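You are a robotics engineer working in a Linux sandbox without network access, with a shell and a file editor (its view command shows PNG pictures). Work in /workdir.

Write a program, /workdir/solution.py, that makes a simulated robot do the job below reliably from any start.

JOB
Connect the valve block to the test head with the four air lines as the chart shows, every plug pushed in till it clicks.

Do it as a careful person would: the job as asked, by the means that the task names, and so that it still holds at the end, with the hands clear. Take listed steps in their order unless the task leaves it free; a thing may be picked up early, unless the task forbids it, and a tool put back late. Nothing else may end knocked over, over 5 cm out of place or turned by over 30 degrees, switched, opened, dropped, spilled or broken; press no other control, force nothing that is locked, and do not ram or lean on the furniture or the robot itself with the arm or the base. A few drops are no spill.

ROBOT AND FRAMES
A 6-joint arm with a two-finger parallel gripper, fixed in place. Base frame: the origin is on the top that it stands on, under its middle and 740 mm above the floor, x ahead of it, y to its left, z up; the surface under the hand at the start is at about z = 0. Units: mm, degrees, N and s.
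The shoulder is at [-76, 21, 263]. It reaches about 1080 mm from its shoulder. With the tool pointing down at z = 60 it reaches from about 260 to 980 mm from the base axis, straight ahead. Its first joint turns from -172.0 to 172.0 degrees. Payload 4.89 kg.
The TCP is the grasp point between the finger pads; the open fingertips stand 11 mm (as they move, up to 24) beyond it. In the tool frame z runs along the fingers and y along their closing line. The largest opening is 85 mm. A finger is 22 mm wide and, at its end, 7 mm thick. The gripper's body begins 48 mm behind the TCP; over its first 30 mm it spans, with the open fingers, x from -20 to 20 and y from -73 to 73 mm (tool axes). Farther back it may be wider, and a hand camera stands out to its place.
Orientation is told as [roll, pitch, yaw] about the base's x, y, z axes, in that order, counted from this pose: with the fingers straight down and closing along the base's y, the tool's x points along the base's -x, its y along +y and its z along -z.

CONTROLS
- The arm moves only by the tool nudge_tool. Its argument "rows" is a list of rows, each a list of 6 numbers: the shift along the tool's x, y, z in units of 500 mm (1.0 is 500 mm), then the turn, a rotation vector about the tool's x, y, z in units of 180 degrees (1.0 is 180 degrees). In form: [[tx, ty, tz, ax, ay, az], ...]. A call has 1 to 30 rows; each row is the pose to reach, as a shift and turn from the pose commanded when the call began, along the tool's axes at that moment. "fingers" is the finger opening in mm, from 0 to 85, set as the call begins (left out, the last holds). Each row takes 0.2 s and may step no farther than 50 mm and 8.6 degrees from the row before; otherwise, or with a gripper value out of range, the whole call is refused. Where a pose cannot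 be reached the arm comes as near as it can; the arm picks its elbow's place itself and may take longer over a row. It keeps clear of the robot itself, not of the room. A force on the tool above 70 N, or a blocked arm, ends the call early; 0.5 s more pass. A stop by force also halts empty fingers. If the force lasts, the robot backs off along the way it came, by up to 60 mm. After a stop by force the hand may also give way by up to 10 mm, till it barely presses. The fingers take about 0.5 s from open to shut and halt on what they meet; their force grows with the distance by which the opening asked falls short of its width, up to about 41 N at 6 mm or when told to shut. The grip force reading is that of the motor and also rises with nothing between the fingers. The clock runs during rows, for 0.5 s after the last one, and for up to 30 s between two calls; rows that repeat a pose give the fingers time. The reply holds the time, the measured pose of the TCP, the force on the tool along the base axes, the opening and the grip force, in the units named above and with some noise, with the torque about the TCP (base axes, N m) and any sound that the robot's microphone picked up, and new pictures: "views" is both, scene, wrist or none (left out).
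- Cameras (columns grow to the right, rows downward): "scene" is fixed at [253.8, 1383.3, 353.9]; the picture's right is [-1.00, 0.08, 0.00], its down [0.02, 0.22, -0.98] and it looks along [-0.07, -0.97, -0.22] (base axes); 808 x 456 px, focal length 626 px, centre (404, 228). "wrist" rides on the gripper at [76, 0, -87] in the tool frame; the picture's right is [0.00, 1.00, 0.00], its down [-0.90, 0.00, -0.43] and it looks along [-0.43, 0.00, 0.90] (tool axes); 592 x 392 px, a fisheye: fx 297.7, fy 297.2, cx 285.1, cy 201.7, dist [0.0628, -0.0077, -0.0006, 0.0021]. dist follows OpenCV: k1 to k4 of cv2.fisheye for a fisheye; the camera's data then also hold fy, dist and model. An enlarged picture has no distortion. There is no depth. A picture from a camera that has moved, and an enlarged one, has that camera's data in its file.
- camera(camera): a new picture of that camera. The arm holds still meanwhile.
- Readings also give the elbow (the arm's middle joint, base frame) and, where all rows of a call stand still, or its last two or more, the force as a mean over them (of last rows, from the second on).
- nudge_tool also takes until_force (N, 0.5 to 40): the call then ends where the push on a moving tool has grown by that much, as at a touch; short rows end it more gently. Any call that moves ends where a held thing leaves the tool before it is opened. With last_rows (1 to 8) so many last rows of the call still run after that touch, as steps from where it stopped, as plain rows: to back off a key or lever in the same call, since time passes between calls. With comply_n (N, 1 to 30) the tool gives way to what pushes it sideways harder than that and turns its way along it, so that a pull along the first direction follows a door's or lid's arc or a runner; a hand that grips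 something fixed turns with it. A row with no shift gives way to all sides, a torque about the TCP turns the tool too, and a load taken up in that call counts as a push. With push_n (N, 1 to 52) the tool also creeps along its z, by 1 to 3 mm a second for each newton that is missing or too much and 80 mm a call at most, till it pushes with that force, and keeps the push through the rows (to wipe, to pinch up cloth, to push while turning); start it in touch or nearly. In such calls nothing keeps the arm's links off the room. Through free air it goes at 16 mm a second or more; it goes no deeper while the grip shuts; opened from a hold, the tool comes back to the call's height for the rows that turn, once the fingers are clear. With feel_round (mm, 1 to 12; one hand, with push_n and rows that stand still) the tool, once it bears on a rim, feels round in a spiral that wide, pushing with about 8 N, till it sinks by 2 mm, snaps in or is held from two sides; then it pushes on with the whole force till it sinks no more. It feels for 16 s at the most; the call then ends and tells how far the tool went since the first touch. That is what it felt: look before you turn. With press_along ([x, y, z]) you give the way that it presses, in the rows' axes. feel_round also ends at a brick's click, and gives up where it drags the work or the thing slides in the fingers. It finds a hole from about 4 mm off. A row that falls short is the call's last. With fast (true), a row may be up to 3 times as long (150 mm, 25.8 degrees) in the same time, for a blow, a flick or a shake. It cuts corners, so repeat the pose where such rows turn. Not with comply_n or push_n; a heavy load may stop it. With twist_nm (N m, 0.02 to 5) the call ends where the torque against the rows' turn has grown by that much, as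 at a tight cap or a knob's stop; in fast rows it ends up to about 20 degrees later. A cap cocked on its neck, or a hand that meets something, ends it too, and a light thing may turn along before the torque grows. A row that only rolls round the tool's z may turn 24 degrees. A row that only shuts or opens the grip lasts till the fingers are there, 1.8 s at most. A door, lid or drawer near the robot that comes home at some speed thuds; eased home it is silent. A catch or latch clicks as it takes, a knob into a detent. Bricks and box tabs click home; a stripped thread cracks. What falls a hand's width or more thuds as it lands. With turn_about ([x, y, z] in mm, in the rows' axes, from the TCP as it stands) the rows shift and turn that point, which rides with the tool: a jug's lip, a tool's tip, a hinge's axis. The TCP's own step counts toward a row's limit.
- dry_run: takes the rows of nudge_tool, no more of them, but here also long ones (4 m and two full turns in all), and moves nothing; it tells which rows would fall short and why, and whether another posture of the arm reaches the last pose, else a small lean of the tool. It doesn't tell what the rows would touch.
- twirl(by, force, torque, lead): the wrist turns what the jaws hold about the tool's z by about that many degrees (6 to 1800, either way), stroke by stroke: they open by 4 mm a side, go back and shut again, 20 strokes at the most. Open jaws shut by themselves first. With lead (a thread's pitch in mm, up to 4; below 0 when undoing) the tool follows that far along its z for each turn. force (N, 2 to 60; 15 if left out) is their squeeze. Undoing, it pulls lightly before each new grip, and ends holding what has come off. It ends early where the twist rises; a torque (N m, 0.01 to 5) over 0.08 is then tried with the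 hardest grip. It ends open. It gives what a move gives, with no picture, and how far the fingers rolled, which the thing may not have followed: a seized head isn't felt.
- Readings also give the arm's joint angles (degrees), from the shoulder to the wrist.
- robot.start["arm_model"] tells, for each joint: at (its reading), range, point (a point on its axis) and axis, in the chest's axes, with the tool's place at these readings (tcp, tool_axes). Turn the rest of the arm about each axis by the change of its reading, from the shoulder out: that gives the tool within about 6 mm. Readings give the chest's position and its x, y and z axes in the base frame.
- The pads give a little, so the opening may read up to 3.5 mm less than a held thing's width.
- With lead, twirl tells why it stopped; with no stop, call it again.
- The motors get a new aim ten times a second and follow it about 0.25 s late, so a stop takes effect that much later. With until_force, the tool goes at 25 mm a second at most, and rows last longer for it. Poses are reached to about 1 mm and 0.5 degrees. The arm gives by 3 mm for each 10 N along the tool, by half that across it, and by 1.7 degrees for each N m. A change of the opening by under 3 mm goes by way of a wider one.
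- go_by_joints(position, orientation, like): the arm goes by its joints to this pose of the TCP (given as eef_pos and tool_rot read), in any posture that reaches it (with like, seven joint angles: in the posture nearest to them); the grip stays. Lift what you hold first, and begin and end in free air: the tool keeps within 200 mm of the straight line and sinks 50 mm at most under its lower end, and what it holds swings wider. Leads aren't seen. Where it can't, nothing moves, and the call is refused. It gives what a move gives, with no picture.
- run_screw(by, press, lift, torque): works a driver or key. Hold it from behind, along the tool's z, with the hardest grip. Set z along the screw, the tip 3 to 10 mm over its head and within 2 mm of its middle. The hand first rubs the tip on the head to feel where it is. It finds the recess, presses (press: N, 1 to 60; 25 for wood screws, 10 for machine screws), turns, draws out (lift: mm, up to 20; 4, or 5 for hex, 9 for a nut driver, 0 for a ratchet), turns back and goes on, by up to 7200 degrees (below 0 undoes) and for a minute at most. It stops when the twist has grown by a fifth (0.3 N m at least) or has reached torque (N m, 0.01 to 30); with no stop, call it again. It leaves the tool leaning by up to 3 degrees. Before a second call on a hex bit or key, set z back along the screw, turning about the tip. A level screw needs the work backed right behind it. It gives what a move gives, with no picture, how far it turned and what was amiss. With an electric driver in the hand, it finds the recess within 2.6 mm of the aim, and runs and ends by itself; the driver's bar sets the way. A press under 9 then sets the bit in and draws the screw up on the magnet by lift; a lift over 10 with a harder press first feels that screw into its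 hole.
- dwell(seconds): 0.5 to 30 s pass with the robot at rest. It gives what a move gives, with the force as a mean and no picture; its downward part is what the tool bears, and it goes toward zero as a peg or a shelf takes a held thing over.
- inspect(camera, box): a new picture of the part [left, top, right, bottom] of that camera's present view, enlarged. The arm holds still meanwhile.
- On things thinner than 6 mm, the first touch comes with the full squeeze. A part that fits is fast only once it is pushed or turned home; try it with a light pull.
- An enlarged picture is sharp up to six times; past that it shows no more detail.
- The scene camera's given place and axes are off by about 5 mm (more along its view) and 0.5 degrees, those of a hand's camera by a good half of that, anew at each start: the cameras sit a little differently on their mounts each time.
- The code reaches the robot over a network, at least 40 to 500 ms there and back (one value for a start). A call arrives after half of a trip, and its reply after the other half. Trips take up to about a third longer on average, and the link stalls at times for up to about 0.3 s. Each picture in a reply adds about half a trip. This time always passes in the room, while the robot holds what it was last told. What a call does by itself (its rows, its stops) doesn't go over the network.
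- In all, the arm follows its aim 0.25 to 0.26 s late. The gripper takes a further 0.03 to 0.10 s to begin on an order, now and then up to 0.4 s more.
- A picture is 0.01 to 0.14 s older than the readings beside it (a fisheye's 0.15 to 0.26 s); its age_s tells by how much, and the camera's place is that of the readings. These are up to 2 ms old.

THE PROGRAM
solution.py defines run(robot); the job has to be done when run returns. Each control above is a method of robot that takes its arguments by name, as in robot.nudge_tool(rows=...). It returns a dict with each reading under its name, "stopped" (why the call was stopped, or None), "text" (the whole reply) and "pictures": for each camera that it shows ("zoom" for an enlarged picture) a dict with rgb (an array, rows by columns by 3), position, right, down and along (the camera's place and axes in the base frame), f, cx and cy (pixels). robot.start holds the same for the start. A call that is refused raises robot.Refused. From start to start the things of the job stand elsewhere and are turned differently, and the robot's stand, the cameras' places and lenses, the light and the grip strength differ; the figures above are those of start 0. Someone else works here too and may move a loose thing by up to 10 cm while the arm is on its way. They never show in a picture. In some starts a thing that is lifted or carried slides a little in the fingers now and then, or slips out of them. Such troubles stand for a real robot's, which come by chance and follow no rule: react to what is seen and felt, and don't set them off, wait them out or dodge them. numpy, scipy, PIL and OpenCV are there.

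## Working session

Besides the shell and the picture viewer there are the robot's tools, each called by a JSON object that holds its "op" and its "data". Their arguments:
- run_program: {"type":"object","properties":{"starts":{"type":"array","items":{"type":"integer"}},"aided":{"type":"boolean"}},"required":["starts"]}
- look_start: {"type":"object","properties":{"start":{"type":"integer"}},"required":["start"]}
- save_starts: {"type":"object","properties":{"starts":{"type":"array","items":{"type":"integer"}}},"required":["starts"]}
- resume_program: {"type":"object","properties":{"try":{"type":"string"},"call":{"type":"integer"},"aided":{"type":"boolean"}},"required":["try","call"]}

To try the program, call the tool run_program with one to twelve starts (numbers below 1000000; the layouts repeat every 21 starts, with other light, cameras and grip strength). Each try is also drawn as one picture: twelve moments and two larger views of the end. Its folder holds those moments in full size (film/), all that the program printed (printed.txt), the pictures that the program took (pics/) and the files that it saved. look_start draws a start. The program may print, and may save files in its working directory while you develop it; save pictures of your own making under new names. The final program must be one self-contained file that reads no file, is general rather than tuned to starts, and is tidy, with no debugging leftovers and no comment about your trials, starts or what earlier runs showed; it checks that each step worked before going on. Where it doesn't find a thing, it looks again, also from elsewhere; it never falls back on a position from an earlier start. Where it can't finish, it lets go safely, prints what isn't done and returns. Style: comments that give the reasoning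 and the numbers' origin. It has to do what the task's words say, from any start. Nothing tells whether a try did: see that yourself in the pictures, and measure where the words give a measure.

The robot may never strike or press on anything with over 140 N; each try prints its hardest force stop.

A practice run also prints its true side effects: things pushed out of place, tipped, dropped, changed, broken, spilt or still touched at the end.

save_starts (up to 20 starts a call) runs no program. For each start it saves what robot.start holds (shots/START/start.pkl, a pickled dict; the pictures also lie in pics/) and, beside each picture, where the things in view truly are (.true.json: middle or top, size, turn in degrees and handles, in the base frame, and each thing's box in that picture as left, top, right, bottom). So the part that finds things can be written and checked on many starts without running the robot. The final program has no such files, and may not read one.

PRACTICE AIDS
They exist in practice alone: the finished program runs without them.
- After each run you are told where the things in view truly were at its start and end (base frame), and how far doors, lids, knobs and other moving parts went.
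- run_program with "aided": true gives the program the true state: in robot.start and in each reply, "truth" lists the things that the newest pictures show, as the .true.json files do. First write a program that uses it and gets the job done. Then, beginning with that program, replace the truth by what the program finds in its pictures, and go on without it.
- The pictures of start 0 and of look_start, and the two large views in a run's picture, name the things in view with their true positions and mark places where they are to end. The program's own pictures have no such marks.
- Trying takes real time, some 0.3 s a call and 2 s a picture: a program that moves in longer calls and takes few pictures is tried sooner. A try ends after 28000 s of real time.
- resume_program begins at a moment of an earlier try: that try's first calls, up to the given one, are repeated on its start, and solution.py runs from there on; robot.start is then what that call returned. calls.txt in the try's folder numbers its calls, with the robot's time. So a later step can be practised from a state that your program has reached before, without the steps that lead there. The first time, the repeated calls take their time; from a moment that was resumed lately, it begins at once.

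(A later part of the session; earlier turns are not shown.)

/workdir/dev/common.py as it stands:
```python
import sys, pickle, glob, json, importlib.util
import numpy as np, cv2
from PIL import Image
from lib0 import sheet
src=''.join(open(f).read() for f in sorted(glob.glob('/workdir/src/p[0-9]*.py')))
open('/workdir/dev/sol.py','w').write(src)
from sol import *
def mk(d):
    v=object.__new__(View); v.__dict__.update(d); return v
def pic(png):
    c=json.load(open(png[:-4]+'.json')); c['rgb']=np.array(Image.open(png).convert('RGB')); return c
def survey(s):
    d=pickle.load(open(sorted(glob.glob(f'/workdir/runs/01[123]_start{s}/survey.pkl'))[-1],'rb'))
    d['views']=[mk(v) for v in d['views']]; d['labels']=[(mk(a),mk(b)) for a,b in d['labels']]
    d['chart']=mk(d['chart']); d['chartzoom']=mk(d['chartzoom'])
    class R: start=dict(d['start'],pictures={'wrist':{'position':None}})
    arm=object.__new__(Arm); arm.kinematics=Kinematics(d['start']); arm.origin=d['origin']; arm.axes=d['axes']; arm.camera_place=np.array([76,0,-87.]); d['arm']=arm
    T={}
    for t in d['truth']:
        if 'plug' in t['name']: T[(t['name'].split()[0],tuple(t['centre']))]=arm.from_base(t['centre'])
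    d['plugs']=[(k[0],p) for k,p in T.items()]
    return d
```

```bash
cd /workdir && cat src/p3_bench.py src/p4_chart.py; cat dev/x_v2.py
```

```text
# ---------------------------------------------------------------- the ports

# The hardware, measured from pictures: two blocks side by side, each with four
# ports 40 mm apart and 40 mm above the table; a port is a blue ring.
PORT_X = np.array([0, 40, 80, 120, 230, 270, 310, 350], float)
PORT_Z = 40.0
PORTS = np.array([[x, 0, PORT_Z] for x in PORT_X])
RING_RADIUS, BORE_RADIUS = 7.7, 4.3
COLOURS = ("red", "yellow", "green", "blue")


def balanced(rgb):
    """The picture with its cast taken out: most of any view is grey bench or wall."""
    image = rgb.astype(np.float32)
    flat = image[::4, ::4].reshape(-1, 3) + 1
    light = flat.sum(1)
    flat = flat[(light > 0.6 * np.percentile(light, 80)) & (flat.max(1) < 250)]
    if len(flat) < 50:
        return image
    cast = np.median(flat / flat.mean(1, keepdims=True), 0)
    return image / np.clip(cast, 0.75, 1.3).astype(np.float32)


def colourfulness(image):
    """For each line colour, how strongly each pixel has it: 0 grey, about 0.5 pure."""
    r, g, b = np.moveaxis(image, -1, 0)
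    light = image.max(-1) + 25  # keeps the grain of dark parts from counting
    return {"red": (r - g - 1.0 * np.abs(g - b)) / light,
            "yellow": (np.minimum(g - b, 2.0 * (g - b) - (r - g)) - 2.0 * np.maximum(g - r, 0)) / light,
            "green": np.minimum(g - r, 2.0 * (g - b)) / light,
            "blue": np.minimum(b - r, 2.0 * (b - g)) / light}


def blue_rings(view):
    """Pixels at the middles of blue rings with a dark hole."""
    blue = colourfulness(balanced(view.rgb))["blue"]
    grey = view.rgb.mean(2)
    found = []
    for level in (0.18, 0.28, 0.38):
        labels, _ = ndimage.label(blue > level, np.ones((3, 3)))
        for k, box in enumerate(ndimage.find_objects(labels)):
            ring = labels[box] == k + 1
            disc = ndimage.binary_fill_holes(ring)
            hole = disc & ~ring
            if hole.sum() < 3 or not 0.04 < hole.sum() / disc.sum() < 0.6 or disc.mean() < 0.5:
                continue
            corner = np.array([box[1].start, box[0].start])
            middle, inner = (np.argwhere(m).mean(0)[::-1] for m in (disc, hole))
            centred = norm(middle - inner) < 0.15 * np.sqrt(disc.sum())
            dark = grey[box][hole].min() < np.median(grey[box][ring])
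            if centred and dark and all(norm(corner + middle - f) > 4 for f in found):
                found.append(corner + middle)
    return np.array(found).reshape(-1, 2)


def port_places(bench):
    """The eight ports for bench = (x, y, z of the first port, heading of the row)."""
    return bench[:3] + PORT_X[:, None] * direction(bench[3])


def match_ports(view, rings):
    """The bench whose row of ports explains most of the rings, or None."""
    rings = rings[view.rays(rings)[:, 2] < -0.05]
    points = view.on_plane(rings, PORT_Z)
    best = (0, 0, None)
    for a, b in itertools.permutations(range(len(rings)), 2):
        along = points[b] - points[a]
        if np.cross(along, points[a] - view.pos)[2] <= 0:  # ports are seen from the front
            continue
        for i, j in itertools.combinations(range(8), 2):
            scale = norm(along) / (PORT_X[j] - PORT_X[i])
            if j - i < 3 or not 0.88 < scale < 1.12:
                continue
            places = points[a] + (PORT_X - PORT_X[i])[:, None] * unit(along) * scale
            miss = norm(view.project(places)[:, None] - rings) * view.pixel_size(places)[:, None]
            hit = miss.min(1) < 3.0
            if (hit.sum(), -miss.min(1)[hit].sum()) > best[:2]:
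                guess = np.array([*places[0], heading_of(along)])
                best = (hit.sum(), -miss.min(1)[hit].sum(), (guess, hit, rings[miss.argmin(1)]))
    if best[0] < 6:
        return None
    guess, hit, seen = best[2]

    def misfit(bench):
        pixels = (view.project(port_places(bench)) - seen)[hit]
        return np.append(pixels.ravel(), (bench[2] - PORT_Z) / 20)

    return least_squares(misfit, guess).x


def find_bench(arm):
    """The row of ports to about 2 cm, from enlarged parts of the fixed camera's view."""
    picture = arm.robot.start["pictures"]["scene"]
    size = np.array(picture["rgb"].shape[1::-1])
    tiles = sorted(itertools.product(np.linspace(0.2, 0.8, 5), repeat=2),
                   key=lambda t: norm(np.array(t) - (0.5, 0.55)))
    for tile in tiles:
        view = View(arm.zoom("scene", picture, size * np.array([tile]), 0, 0.38 * size))
        bench = match_ports(view, blue_rings(view))
        if bench is not None:
            return bench
    return None


def ring_near(view, place, along, reach=4.0):
    """The pixel at the middle of the port ring within `reach` of `place`, or None."""
    step, half = 0.25, RING_RADIUS + 2.5
    corners = place + (half + reach) * np.array([along + Z, along - Z, Z - along, -along - Z])
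    if not view.inside(view.project(corners)).all():
        return None
    image, _, _ = view.patch(place, along, Z, (half + reach,) * 2, step)
    blue = image[..., 2] - image[..., 0]
    grid = np.arange(-half, half + 1e-6, step)
    r = np.hypot(*np.meshgrid(grid, grid))
    model = ((r > BORE_RADIUS) & (r < RING_RADIUS)).astype(np.float32)
    model = cv2.GaussianBlur(model, (0, 0), max(0.9 * view.pixel_size(place), 0.4) / step)
    fit = cv2.matchTemplate(blue, model, cv2.TM_CCOEFF_NORMED)
    j, i = np.unravel_index(fit.argmax(), fit.shape)
    if fit[j, i] < 0.8 or min(i, j) == 0 or max(i, j) == len(fit) - 1:
        return None

    def peak(a, b, c):
        return 0.5 * (a - c) / (a - 2 * b + c)

    right = (i + peak(*fit[j, i - 1:i + 2])) * step - reach
    down = (j + peak(*fit[j - 1:j + 2, i])) * step - reach
    return view.project(place + right * along - down * Z)


def between_fingers(mount, views):
    """The pixel midway between the open fingers, where their outlines mirror each other.
    They are the only thing that is dark in all the views."""
    step, reach = 0.25, 48
    light = np.max([view.moved(mount.pos, mount.axes).patch(HALF_PAD * X, Y, Z, (70, 16), step)[0].mean(2)
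                    for view in views], 0)
    dark = np.clip(2.8 - 4 * light / np.percentile(light, 80), 0, 1).astype(np.float32)
    fit = cv2.matchTemplate(dark, dark[:, ::-1][:, reach:-reach].copy(), cv2.TM_CCOEFF_NORMED)[0]
    return mount.project(HALF_PAD * X + (fit.argmax() - reach) * step / 2 * Y) if fit.max() > 0.8 else None


def fit_bench(bench, views, mount, middle):
    """The bench and the hand camera's mounting error that best explain the rings in these
    views and the pixel `middle` between the fingers; also each ring's misfit in mm."""
    x = np.concatenate([bench, np.zeros(6)])
    for reach in (8.0, 3.0):
        seen = []
        for view in views:
            for k, place in enumerate(port_places(x[:4])):
                pixel = ring_near(view.corrected(x[4:]), place, direction(x[3]), reach)
                if pixel is not None:
                    seen.append((view, k, pixel, view.pixel_size(place)))
        if len(seen) < 4:
            raise Trouble("the hand's camera doesn't see the ports")

        def misfit(x):
            places = port_places(x[:4])
            off = [(v.corrected(x[4:]).project(places[k]) - pixel) * size for v, k, pixel, size in seen]
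            aside = 0 if middle is None else (mount.corrected(x[4:]).project(HALF_PAD * X) - middle)[0]
            # A ring is good to 0.2 mm; the mount is off by about 3 mm and 0.3 degrees.
            return np.concatenate(off + [0.2 * x[4:7] / 3.0, 0.2 * x[7:] / 0.3, [x[2] - PORT_Z, 0.5 * aside]])

        fit = least_squares(misfit, x, loss="soft_l1", f_scale=0.3)
        x = fit.x
    return x[:4], x[4:], norm(fit.fun[:-8].reshape(-1, 2))


def use_bench(arm, bench):
    arm.set_frame(bench[:3] * (1, 1, 0), turn(Z, bench[3]))


def measure_bench(arm, room, bench):
    """Set up the bench frame; return close views of the ports' labels.

    The ports are seen from several sides, which also shows how the hand's camera
    sits on its mount."""
    use_bench(arm, bench)
    middle = np.array([175, 0, PORT_Z])
    for place in ((175, -340, 290), (175, -300, 380), (100, -380, 250)):
        view = room.look_from(room.around(np.array(place)), middle, (90, 70, 110))
        if view is None:
            continue
        ends = view.project([(-70, -30, 0), (420, -30, 0), (-70, 30, 80), (420, 30, 80)])
        close = arm.raw_view(arm.zoom("wrist", arm.picture, ends, 0, 100))
        bench = match_ports(close, blue_rings(close))
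        if bench is not None:
            break
    else:
        raise Trouble("the hand's camera doesn't find the ports")
    use_bench(arm, bench)
    room.margin = 25.0
    views, labels = [arm.raw_view(arm.picture)], []
    for place, heading, labelled in (
            ((330, -230, 210), 125, None), ((290, -210, 180), 90, 290), ((190, -130, 270), 90, None),
            ((60, -210, 180), 90, 60), ((20, -230, 210), 60, None),
            ((230, -280, 200), 90, 290), ((120, -280, 200), 90, 60)):
        view = room.look_from(room.around(np.array(place), 80), middle, (heading, heading - 15, heading + 15))
        if view is None:
            continue
        views.append(arm.raw_view(arm.picture))
        if labelled is not None:
            block = view.project([(labelled - 90, 0, 25), (labelled + 90, 0, 80)])
            labels.append(arm.raw_view(arm.zoom("wrist", arm.picture, block, 0, 50)))
        if len(views) >= 6 and len(labels) >= 2:
            bench, error, misses = fit_bench(bench, views + labels, arm.mount, between_fingers(arm.mount, views))
            if (misses < 0.6).sum() >= 24:
                use_bench(arm, bench)
                arm.camera_error, room.margin = error, 15.0
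                return [arm.rectified(view) for view in labels]
    raise Trouble("the pictures of the ports don't agree")


# ---------------------------------------------------------------- the chart

def bars_in(view):
    """For each colour the ends (left, right as seen upright) of its bar on the chart:
    a straight band with a dark box at either end."""
    image = balanced(view.rgb)
    grey, bars = image.mean(2), {}
    for colour, strength in colourfulness(image).items():
        labels, _ = ndimage.label(strength > 0.17)
        for k, box in enumerate(ndimage.find_objects(labels)):
            pixels = np.argwhere(labels[box] == k + 1)[:, ::-1] + (box[1].start, box[0].start)
            if len(pixels) < 150:
                continue
            middle = pixels.mean(0)
            variance, axes = np.linalg.eigh(np.cov((pixels - middle).T))
            width, length = np.sqrt(12 * variance)
            along = axes[:, 1] * np.sign(axes[:, 1] @ view.axes[:2] @ np.cross(view.axes[2], Z))
            ends = middle + 0.5 * length * np.array([-along, along])
            beyond = middle + 0.52 * length * np.array([-along, along])
            side = np.array([-along[1], along[0]]) * 1.1 * width
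            paper = sample(grey, middle + 0.4 * length * along + np.array([side, -side])).min()
            filled = len(pixels) / (width * length)
            if 8 < length / width < 30 and filled > 0.85 and sample(grey, beyond).max() < 0.65 * paper:
                bars[colour] = ends
    return bars


# The chart's print, measured from pictures: bars 226 mm long and 52 mm apart on a
# board that leans back to 62 degrees, a number left of each bar and a word right of it.
BAR_LENGTH, ROW_PITCH, LOWEST_ROW, CHART_SLOPE = 226.0, 52.0, 36.0, 62.0
CHART_BOX = np.array([[-195, 237, -15, 305, -220, 0]], float)
LABEL_Z = 62.0  # of the labels over the ports


def place_chart(view, bars):
    """The chart's origin and axes (right, up, out) and its colours from the bottom up;
    None if the bars don't make a chart."""
    order = sorted(bars, key=lambda colour: view.rays(bars[colour].mean(0))[2])
    seen = np.array([bars[colour] for colour in order])
    model = np.array([[(side * BAR_LENGTH / 2, LOWEST_ROW + row * ROW_PITCH, 0) for side in (-1, 1)]
                      for row in range(4)])

    def frame(x):
        return np.array([x[0], x[1], 0]), turn(Z, x[2]) @ turn(X, x[3])

    def misfit(x):
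        origin, axes = frame(x)
        return np.append(view.project(origin + model @ axes.T) - seen, x[3] - CHART_SLOPE)

    left, right = view.on_plane(seen[0], 35.0)
    fit = least_squares(misfit, [*(left + right)[:2] / 2, heading_of(right - left), CHART_SLOPE])
    origin, axes = frame(fit.x)
    return (origin, axes, order) if np.abs(fit.fun[:-1]).max() * view.pixel_size(origin) < 6 else None


def likeness(chart_view, middle, axes, half_width, label_views, port):
    """How well the print at `middle` on the chart matches the label over this port."""
    best = -1.0
    place = np.array([PORT_X[port], 0, LABEL_Z])
    for view in label_views:
        if view.inside(view.project(place), 25):
            label = view.patch(place, X, Z, (18.5, 8.5), 0.4)[0].min(2)
            for scale in np.arange(2.2, 3.1, 0.1):  # the chart's print is so much larger
                half = (min(half_width / scale, 16.4), 5.6)
                print_ = chart_view.patch(middle, axes[:, 0], axes[:, 1], np.multiply(half, scale), 0.4 * scale)
                best = max(best, cv2.matchTemplate(label, print_[0].min(2), cv2.TM_CCOEFF_NORMED).max())
    return best


def match_chart(view, chart, label_views):
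    """For each colour its two ports (valve, head), or None if the reading is in doubt.
    The chart is compared with the blocks' own labels, which are in the same type."""
    origin, axes, order = chart
    ports = []
    for x, half_width, block in ((-137.5, 21, range(4)), (159.0, 41, range(4, 8))):
        score = np.array([[likeness(view, origin + axes @ (x, LOWEST_ROW + row * ROW_PITCH, 0), axes,
                                    half_width, label_views, port) for port in block] for row in range(4)])
        rows, picks = linear_sum_assignment(-score)
        # A line may hang over one label; three clear matches settle the fourth.
        if np.sum((score[rows, picks] > 0.8) & (score.argmax(1) == picks)) < 3:
            return None
        ports.append([block[k] for k in picks])
    return dict(zip(order, zip(*ports)))


def read_chart(arm, room, label_views):
    """The chart stands left of the blocks and behind them; it is looked for there
    first, then farther round."""
    for place, target in (((-40, -200, 330), (-220, 160, 130)), ((-80, -240, 380), (-260, 140, 130)),
                          ((0, -240, 380), (-100, 200, 130)), ((100, -240, 400), (150, 250, 130))):
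        heading = heading_of(np.subtract(target, place))
        wide = room.look_from(room.around(np.array(place)), target, (heading, heading - 15, heading + 15))
        bars = {} if wide is None else bars_in(wide)
        if len(bars) < 4:
            continue
        ends = np.concatenate(list(bars.values()))
        view = arm.view(arm.zoom("wrist", arm.picture, ends, 0.55 * np.ptp(ends[:, 0]), 50))
        bars = bars_in(view)
        chart = place_chart(view, bars) if len(bars) == 4 else None
        wiring = None if chart is None else match_chart(view, chart, label_views)
        if wiring is not None:
            room.chart = (chart[0], chart[1], CHART_BOX)
            return wiring
    raise Trouble("the chart can't be read")


import pickle, time
LOG = []
_Job = dict(vars(Job))
_take = Arm.take


def P(v):
    return "(" + " ".join(f"{a:.0f}" for a in v) + ")"


def take(self, reply):
    _take(self, reply)
    for key in reply:
        if "leant" in key:
            print("     !!! t", round(reply["t"]), key, P(self.p), P(hand_angles(self.R)))
    self.calls = getattr(self, "calls", 0) + 1
    if getattr(self, "verbose", None) is not None:
        self.verbose.append((self.p, self.R, self.force, self.gap, reply.get("heard"), self.stopped))
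    elif reply.get("heard") or self.stopped:
        print("     t", round(reply["t"]), "heard", reply.get("heard"), "stop", str(self.stopped)[:60], "F", P(self.force), "at", P(self.p), "gap", self.gap)


Arm.take = take


def survey(self):
    _Job["survey"](self)
    LOG.append(dict(kind="survey", t=self.arm.reply["t"], seated=set(self.seated), lines={c: (l.points, [(p.middle, p.axis) for p in l.plugs]) for c, l in self.lines.items()}))
    pickle.dump(LOG, open("log.pkl", "wb"))


def connect(self, task):
    LOG.append(dict(kind="connect", colour=task.line.colour, port=task.port, course=task.course))
    t = self.arm.reply["t"]
    r = _Job["connect"](self, task)
    LOG[-1]["result"] = r
    if r is not None or self.arm.reply["t"] > t:
        print(f"  t{t:.0f} connect", task.line.colour, task.port, P(task.plug.middle), round(heading_of(task.plug.axis)), "->", r)
    return r


def tow(self, task):
    t = self.arm.reply["t"]
    r = _Job["tow"](self, task)
    print(f"  t{t:.0f} tow", task.line.colour, task.port, P(task.course[0]), "seen" if task.plug else "unseen", "->", r)
    return r


def dev_tow(self, task, tow):
    LOG.append(dict(kind="tow", colour=task.line.colour, course=task.course, at=tow.thing.middle, shift=tow.shift, spin=tow.spin, after=tow.after, tied=task.tied))
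    print("     by", P(tow.thing.middle), "w", tow.width, "shift", P(tow.shift[:2]), tow.spin, "lift", round(tow.lift), "score", round(tow.score), tow.sure)


def grip(self, picks, width):
    seen = []
    def each():
        for p in picks:
            seen.append(p)
            yield p
    r = _Job["grip"](self, each(), width)
    if not r:
        print("     at", P(self.arm.p), end="")
        print("     grip ->", r, len(seen), [(round(hand_angles(p.grip[1])[1]), round(p.room, 1), p.opening) for p in seen[-1:]])
    self.last_pick = r
    return r


def holds(self, width):
    r = _Job["holds"](self, width)
    if not r:
        print("     gap", self.arm.gap, "for", width)
    return r


def look_closely(self, *a):
    r = _Job["look_closely"](self, *a)
    if r is None:
        print("     close look failed", a[0], P(a[1].middle), "t", round(self.arm.reply["t"]))
    return r


def tip_in_hand(self, colour, plug, port):
    r = _Job["tip_in_hand"](self, colour, plug, port)
    self.slip = None if r is None else (self.arm.R @ (r - plug.middle - STEM_END * plug.axis)).round(1)[1:].tolist()
    if r is None:
        print("     no plug seen in hand t", round(self.arm.reply["t"]))
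    return r


def push_in(self, port, tip, R):
    arm = self.arm
    arm.verbose = []
    r = _Job["push_in"](self, port, tip, R)
    log, arm.verbose = arm.verbose, None
    out = [f"[{' '.join(f'{a:.1f}' for a in p + Rr @ tip - PORTS[port])} F{-F[1]:.0f}{' ' + str(h) if h else ''}]" for p, Rr, F, g, h, st in log if (p + Rr @ tip)[1] > -2 or st or h]
    print("     lean", round(hand_angles(self.last_pick.grip[1])[1]), "room", round(self.last_pick.room, 1), "slip", self.slip, *out)
    return r


def tasks(self):
    r = _Job["tasks"](self)
    LOG.append(dict(kind="costs", costs=[(t.line.colour, t.port, round(c)) for c, t in self.dev_costs]))
    return r


for f in (tasks, survey, connect, tow, dev_tow, grip, holds, look_closely, tip_in_hand, push_in):
    setattr(Job, f.__name__, f)
MOST_STEPS = 26
_print = print


def print(*a, **k):
    if not str(a[0]).startswith("the ") or "come out" in a[0]:
        _print(*a, **k)


_run = run


def run(robot):
    _prepare = Job.prepare
    def prepare(self):
        _prepare(self)
        print("bench", self.arm.origin.round(1), heading_of(self.arm.axes[:, 0]).round(2), self.arm.camera_error.round(2), {c[0]: tuple(map(int, p)) for c, p in self.wiring.items()})
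        LOG.append(dict(kind="bench", origin=self.arm.origin, axes=self.arm.axes, err=self.arm.camera_error, chart=self.room.chart, wiring=self.wiring, start={k: v for k, v in robot.start.items() if k != "pictures"}))
    Job.prepare = prepare
    try:
        _run(robot)
    finally:
        pickle.dump(LOG, open("log.pkl", "wb"))
```

```bash
cd /workdir && python dev/show.py 033_start38 && ls runs/033_start38 runs/033_start38/film && cat dev/show.py && cat dev/q1.py && cat dev/u1.py
```

```text
runs/033_start38:
calls.txt
film
film.png
log.pkl
pics
printed.txt
solution.py

runs/033_start38/film:
00_0s.png
01_38s.png
02_112s.png
03_169s.png
04_260s.png
05_375s.png
06_581s.png
07_797s.png
08_994s.png
09_1164s.png
10_1440s.png
11_1599s.png
import sys,pickle,numpy as np,cv2
from lib0 import sheet
RGB=dict(red=(230,0,0),yellow=(200,170,0),green=(0,150,0),blue=(0,60,255))
def top(p): return (int((p[0]+380)*.38),int((100-p[1])*.38))
ims=[]
for f in sys.argv[1:]:
    log=pickle.load(open(f'runs/{f}/log.pkl','rb')); im=None
    for e in log:
        if e['kind']=='survey':
            im=np.full((165,375,3),255,np.uint8); ims.append(im); im[-1]=0; im[:,-1]=0
            for a,b in ((-22,142),(208,375)): cv2.rectangle(im,top((a,0)),top((b,58)),(150,150,150))
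            cv2.line(im,top((-430,-258)),top((700,-258)),(0,0,0))
            for c,(pts,plugs) in e['lines'].items():
                for p in pts: cv2.circle(im,top(p),0,RGB[c],-1)
                for m,a in plugs: cv2.line(im,top(m-13*a),top(m+13*a),RGB[c],3); cv2.line(im,top(m),top(m+26*a),(0,0,0),1)
            cv2.putText(im,f"{f.split('start')[1]} t{e['t']:.0f}",(3,14),0,.45,(0,0,0))
        elif e['kind']=='connect' and e.get('result') is not None:
            cv2.circle(im,top(e['course'][0]),10,(0,0,0) if e['result'] else (255,0,255),1)
        elif e['kind']=='tow':
            cv2.arrowedLine(im,top(e['at']),top(e['at']+e['shift']),(0,0,0),1)
            cv2.polylines(im,[np.array([top(a) for a in e['after']])],False,(255,0,255),1); cv2.circle(im,top(e['after'][0]),4,RGB[e['colour']],1)
    while len(ims)%4: ims.append(np.full((165,375,3),230,np.uint8))
sheet(ims,'dev/a.png',4)
from m2 import *
import sol
L=pickle.load(open('dev/lines.pkl','rb'))
def top(p): return (int((p[0]+440)*.44),int((130-p[1])*.44))
def base(room,lines):
    im=np.full((200,500,3),255,np.uint8); arm=room.arm
    for b in BLOCKS[[0,1]]: cv2.rectangle(im,top((b[0],b[2],0)),top((b[1],b[3],0)),(150,150,150))
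    cv2.line(im,top((-430,-258)),top((700,-258)),(0,0,0)); cv2.line(im,top((-430,-258)),top((-430,130)),(0,0,0))
    j=arm.from_base(arm.kinematics.shoulder); cv2.circle(im,top(j),3,(0,0,0),-1); cv2.circle(im,top(j),int(260*.44),(220,220,220))
    for c,l in lines.items():
        for p in l.points: cv2.circle(im,top(p),0,RGB[c],-1)
        for p in l.plugs: cv2.line(im,top(p.middle-13*p.axis),top(p.middle+13*p.axis),RGB[c],4); cv2.line(im,top(p.middle),top(p.middle+26*p.axis),(0,0,0),1)
    im[-1]=0; im[:,-1]=0
    return im
def draw_tow(im,tow,c):
    cv2.arrowedLine(im,top(tow.thing.middle),top(tow.thing.middle+tow.shift),(0,0,0),1)
    cv2.polylines(im,[np.array([top(a) for a in tow.after])],False,(255,0,255),1); cv2.circle(im,top(tow.after[0]),4,RGB[c],1)
def mkjob(s):
    d=survey(s); arm=d['arm']; room=Room(arm); room.chart=(C[s][0],C[s][1],CHART_BOX); room.margin=15
    job=object.__new__(Job); job.arm=arm; job.room=room; job.seated=set(); job.wiring={'red': (3, 5), 'green': (2, 7), 'yellow': (1, 4), 'blue': (0, 6)}
    job.idle=0; job.random=np.random.default_rng(0); job.efforts=[0]*8; job.misses=[0]*8; job.lines={}
    job.planner=Planner(room); job.note_lines(L[s].values()); return job
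if __name__=='__main__':
  ims=[]
  for s in (map(int,sys.argv[1:]) if len(sys.argv)>1 else range(21)):
    t=time.time(); job=mkjob(s); t0=time.time()-t; t=time.time(); T=job.tasks(); t1=time.time()-t; t=time.time(); out=[]; im=base(job.room,job.lines)
    first=True
    for task in T[:4]:
        pk=job.rough_pick(task); c=task.line.colour
        out.append(f"{c[0]}{task.port}:"+('-' if pk is None else f"{hand_angles(pk.grip[1])[1]:.0f}/{pk.room:.1f}"))
        if pk is None and first:
            first=False
            r=next(job.tows(task),None)
            if r:
                tow,pick=r; out.append(f'[{tow.shift.round()[:2]} {tow.spin} s{tow.score:.0f} {tow.sure}]'); draw_tow(im,tow,c)
            else: out.append('[NO TOW]')
    cv2.putText(im,str(s),(5,20),0,.7,(0,0,0)); ims.append(im)
    print(s,' '.join(out),'| t',round(t0,1),round(t1,1),round(time.time()-t,1), [round(c) for c,_ in sorted(job.dev_costs,key=lambda p:p[0])[:4]])
  sheet(ims,'dev/a.png',3)
from common import *
def load(run):
    log=pickle.load(open(f'runs/{run}/log.pkl','rb')); b=log[0]
    arm=object.__new__(Arm); arm.kinematics=Kinematics(b['start']); arm.origin=b['origin']; arm.axes=b['axes']; arm.camera_error=b['err']
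    arm.mount=object.__new__(View); arm.mount.pos=np.array([76,0,-87.])
    room=Room(arm); room.chart=b['chart']; room.margin=15
    return log,arm,room
def mkline(c,d):
    l=object.__new__(Line); l.colour=c; l.points=d[0]; l.plugs=[Plug(m,a) for m,a in d[1]]; return l
def job_at(run,t):
    log,arm,room=load(run); e=min([e for e in log if e['kind']=='survey'],key=lambda e:abs(e['t']-t))
    job=object.__new__(Job); job.arm=arm; job.room=room; job.seated=set(e['seated']); job.wiring=log[0]['wiring']
    job.idle=0; job.random=np.random.default_rng(0); job.efforts=[0]*8; job.misses=[0]*8; job.lines={}; job.planner=Planner(room); job.note_lines([mkline(c,d) for c,d in e['lines'].items()]); return job
if __name__=='__main__':
    np.set_printoptions(precision=0,suppress=True,linewidth=170)
    job=job_at('025_start21',433); arm,room=job.arm,job.room
    print('shoulder',arm.from_base(arm.kinematics.shoulder), vars(arm.kinematics))
    T=job.tasks()[0]; th=T.line.piece(np.array([130,-136,4.])); print(th)
    for rev in (False,True):
      for lean in (22,-22):
        p,R=holding(th,hold(rev,lean,3,HALF_PAD+8*np.sin(np.radians(lean)))); f=arm.solve(p,R)
        print(rev,lean,p,hand_angles(R),None if f is None else (f[0],f[1],room.distance(f[1])), room.clearance(p,R,15))
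    job=job_at('025_start25',454); arm,room=job.arm,job.room
    print('shoulder',arm.from_base(arm.kinematics.shoulder))
    T=[t for t in job.tasks() if t.port==7][0]
    for pk in job.planner.to_port(T,T.plug,job.balls_round(T),-1):
        print(hand_angles(pk.grip[1]),pk.pose[0])
        for p,R in [pk.pose]+pk.path[:5]:
            q,pts=arm.solve(p,R); hp=p+hand_points(14)@R.T
            print('  ',p,hand_angles(R),q,round(room.clearance(p,R,14)),box_distance(hp,BLOCKS).min().round(),box_distance(arm.to_base(hp),STAND).min().round(),arm.to_base(pts[0]),arm.to_base(p+R@[76,0,-100]))
```

View /workdir/dev/a.png

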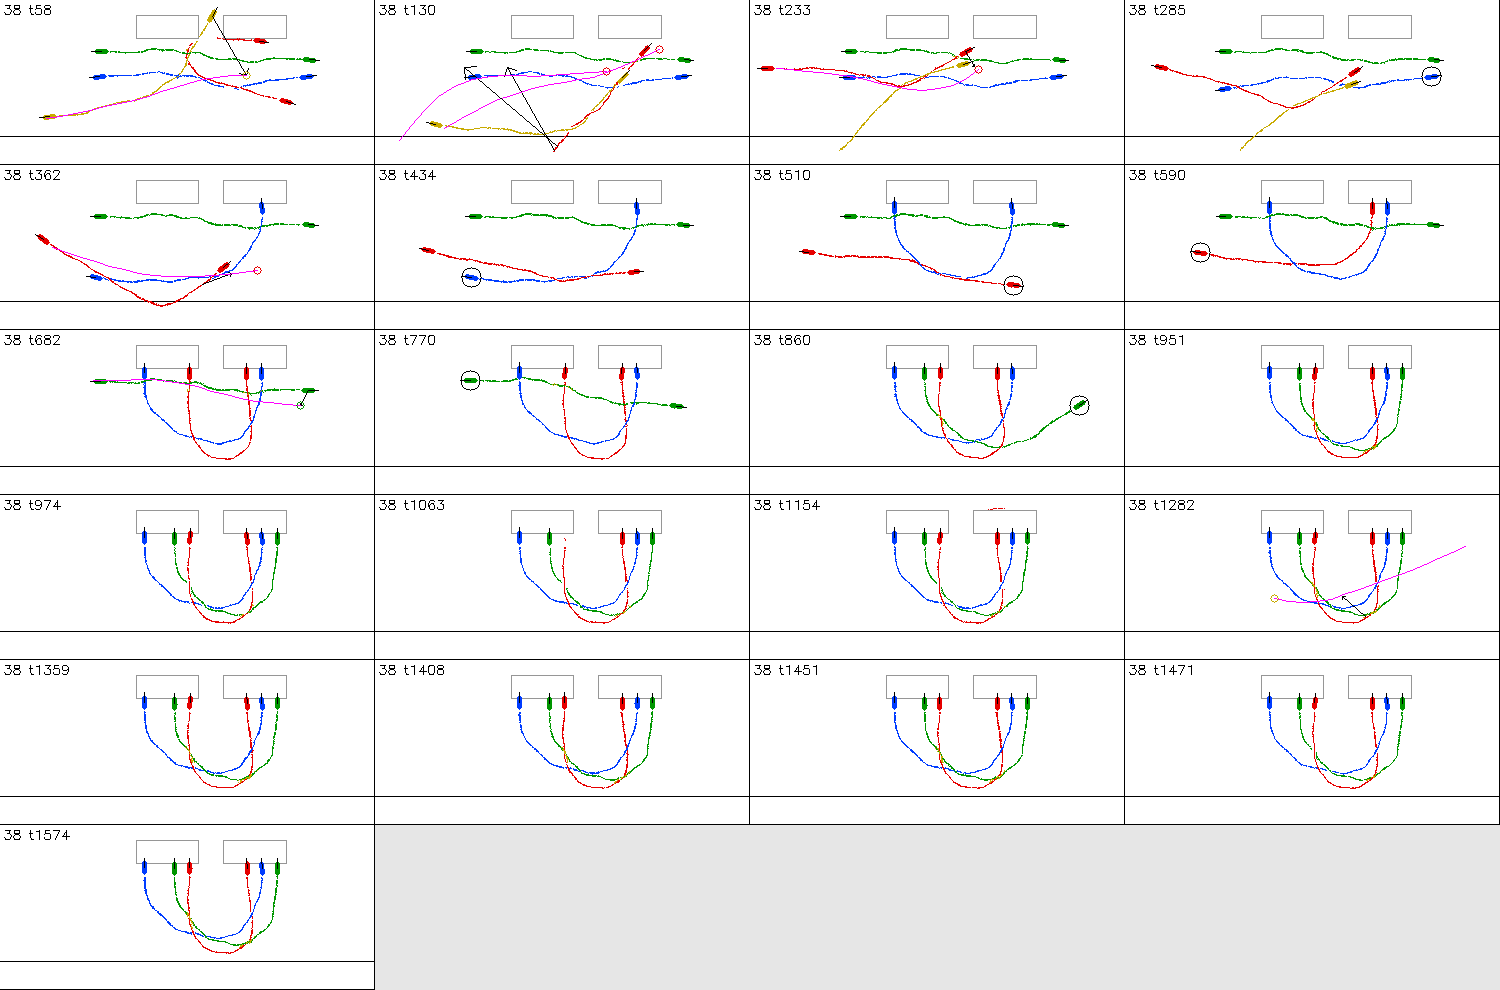

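View /workdir/runs/033_start38/film.png

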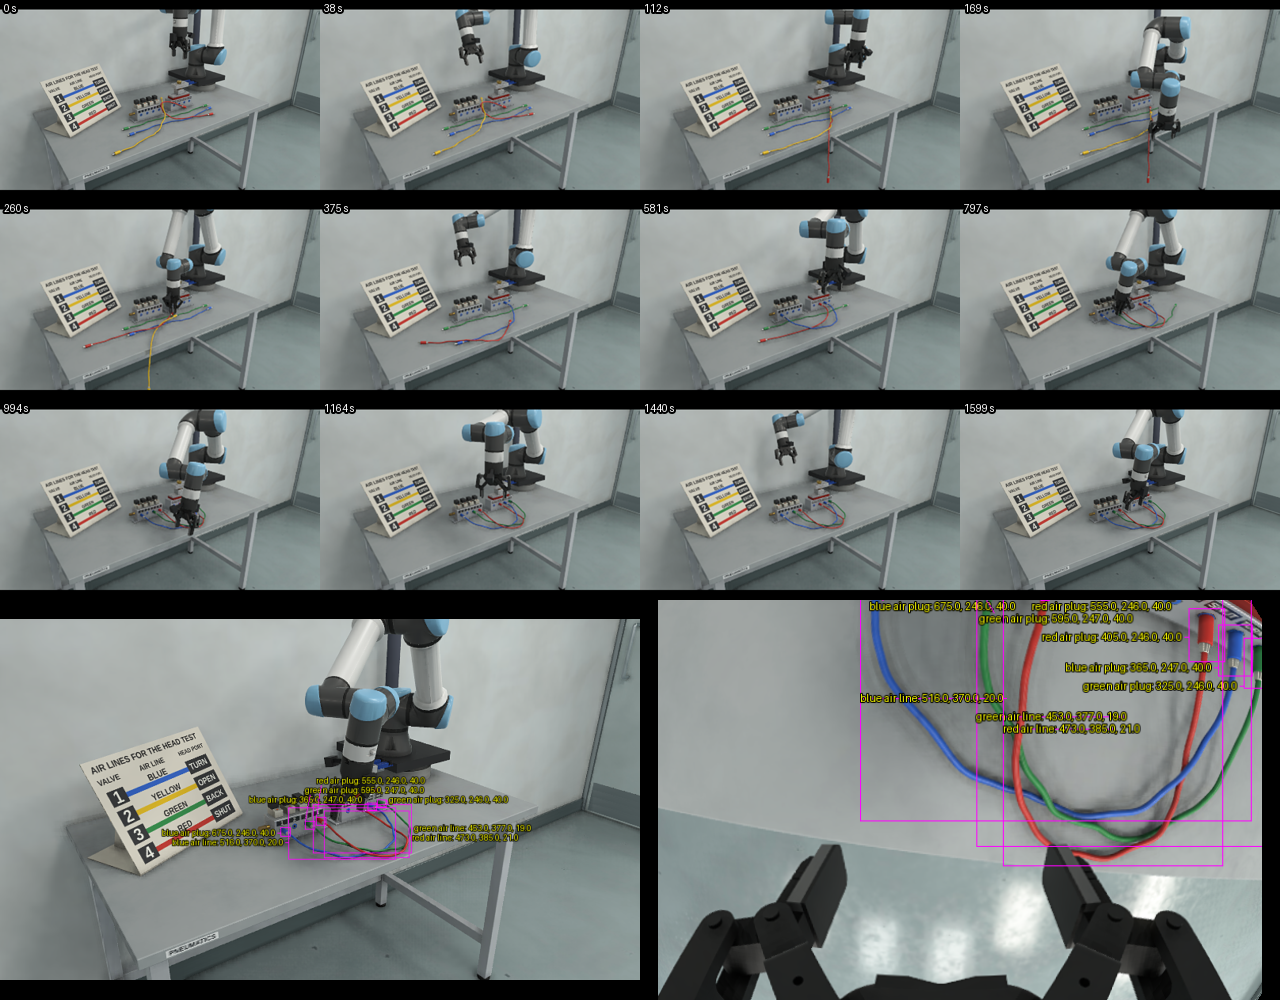

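```bash
cd /workdir && ls runs/033_start38/pics | head -60 && sed -n 1,70p runs/033_start38/calls.txt | cut -c1-200
```

```text
000_scene.json
000_scene.png
000_wrist.json
000_wrist.png
001_zoom.json
001_zoom.png
003_wrist.json
003_wrist.png
005_zoom.json
005_zoom.png
007_wrist.json
007_wrist.png
009_wrist.json
009_wrist.png
011_zoom.json
011_zoom.png
013_wrist.json
013_wrist.png
015_wrist.json
015_wrist.png
017_zoom.json
017_zoom.png
019_wrist.json
019_wrist.png
022_wrist.json
022_wrist.png
023_zoom.json
023_zoom.png
026_wrist.json
026_wrist.png
028_wrist.json
028_wrist.png
031_wrist.json
031_wrist.png
036_wrist.json
036_wrist.png
038_wrist.json
038_wrist.png
042_wrist.json
042_wrist.png
044_wrist.json
044_wrist.png
059_wrist.json
059_wrist.png
062_wrist.json
062_wrist.png
064_wrist.json
064_wrist.png
067_wrist.json
067_wrist.png
070_wrist.json
070_wrist.png
074_wrist.json
074_wrist.png
078_wrist.json
078_wrist.png
082_wrist.json
082_wrist.png
085_wrist.json
085_wrist.png
1 0.3 s inspect
2 1.2 s dry_run
3 5.3 s nudge_tool
4 6.1 s inspect
5 6.9 s dry_run
6 9.2 s nudge_tool
7 9.9 s dry_run
8 12.3 s nudge_tool
9 12.9 s inspect
10 13.7 s dry_run
11 15.9 s nudge_tool
12 16.6 s dry_run
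13 18.7 s nudge_tool
14 19.4 s inspect
15 20.2 s dry_run
16 22.6 s nudge_tool
17 24.7 s dry_run
18 27.7 s nudge_tool
19 28.5 s inspect
20 30.3 s dry_run
21 33.1 s nudge_tool
22 34.3 s dry_run
23 37.3 s nudge_tool
24 38.5 s dry_run
25 41.6 s nudge_tool
26 46.3 s dry_run
27 51.8 s nudge_tool
28 53.8 s nudge_tool
29 55.0 s dry_run
30 57.5 s nudge_tool
31 66.5 s dry_run
32 69.5 s nudge_tool
33 70.5 s dry_run
34 73.2 s nudge_tool
35 75.0 s dry_run
36 75.5 s dry_run
37 77.7 s nudge_tool
38 78.9 s nudge_tool
39 80.7 s nudge_tool
40 82.7 s nudge_tool
41 103.3 s nudge_tool
42 104.7 s nudge_tool
43 106.5 s nudge_tool
44 107.6 s nudge_tool
45 108.2 s dry_run
46 112.0 s nudge_tool
47 113.2 s dry_run
48 116.3 s nudge_tool
49 117.5 s dry_run
50 120.4 s nudge_tool
51 124.5 s dry_run
52 127.3 s nudge_tool
53 128.3 s dry_run
54 130.3 s nudge_tool
55 132.9 s dry_run
56 138.3 s nudge_tool
57 143.0 s nudge_tool
58 144.6 s dry_run
59 150.5 s nudge_tool
60 156.3 s nudge_tool
61 159.9 s dry_run
62 165.3 s nudge_tool
63 167.5 s nudge_tool
64 168.6 s dry_run
65 170.6 s nudge_tool
66 172.3 s dry_run
67 173.9 s nudge_tool
68 175.0 s dry_run
69 176.9 s nudge_tool
70 178.5 s dry_run
```

```bash
cd /workdir && python -c "
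import cv2,numpy as np
ims=[cv2.imread(f'runs/033_start38/pics/{n}_wrist.png') for n in ('013','026','036','038')]
ims=[cv2.resize(i,None,fx=1.35,fy=1.35,interpolation=cv2.INTER_CUBIC) for i in ims]
cv2.imwrite('dev/a.png',np.vstack([np.hstack(ims[:2]),np.hstack(ims[2:])]))
"; ls runs | grep -E "start(17|38|59|80)$"
```

```text
011_start17
028_start38
033_start38
```

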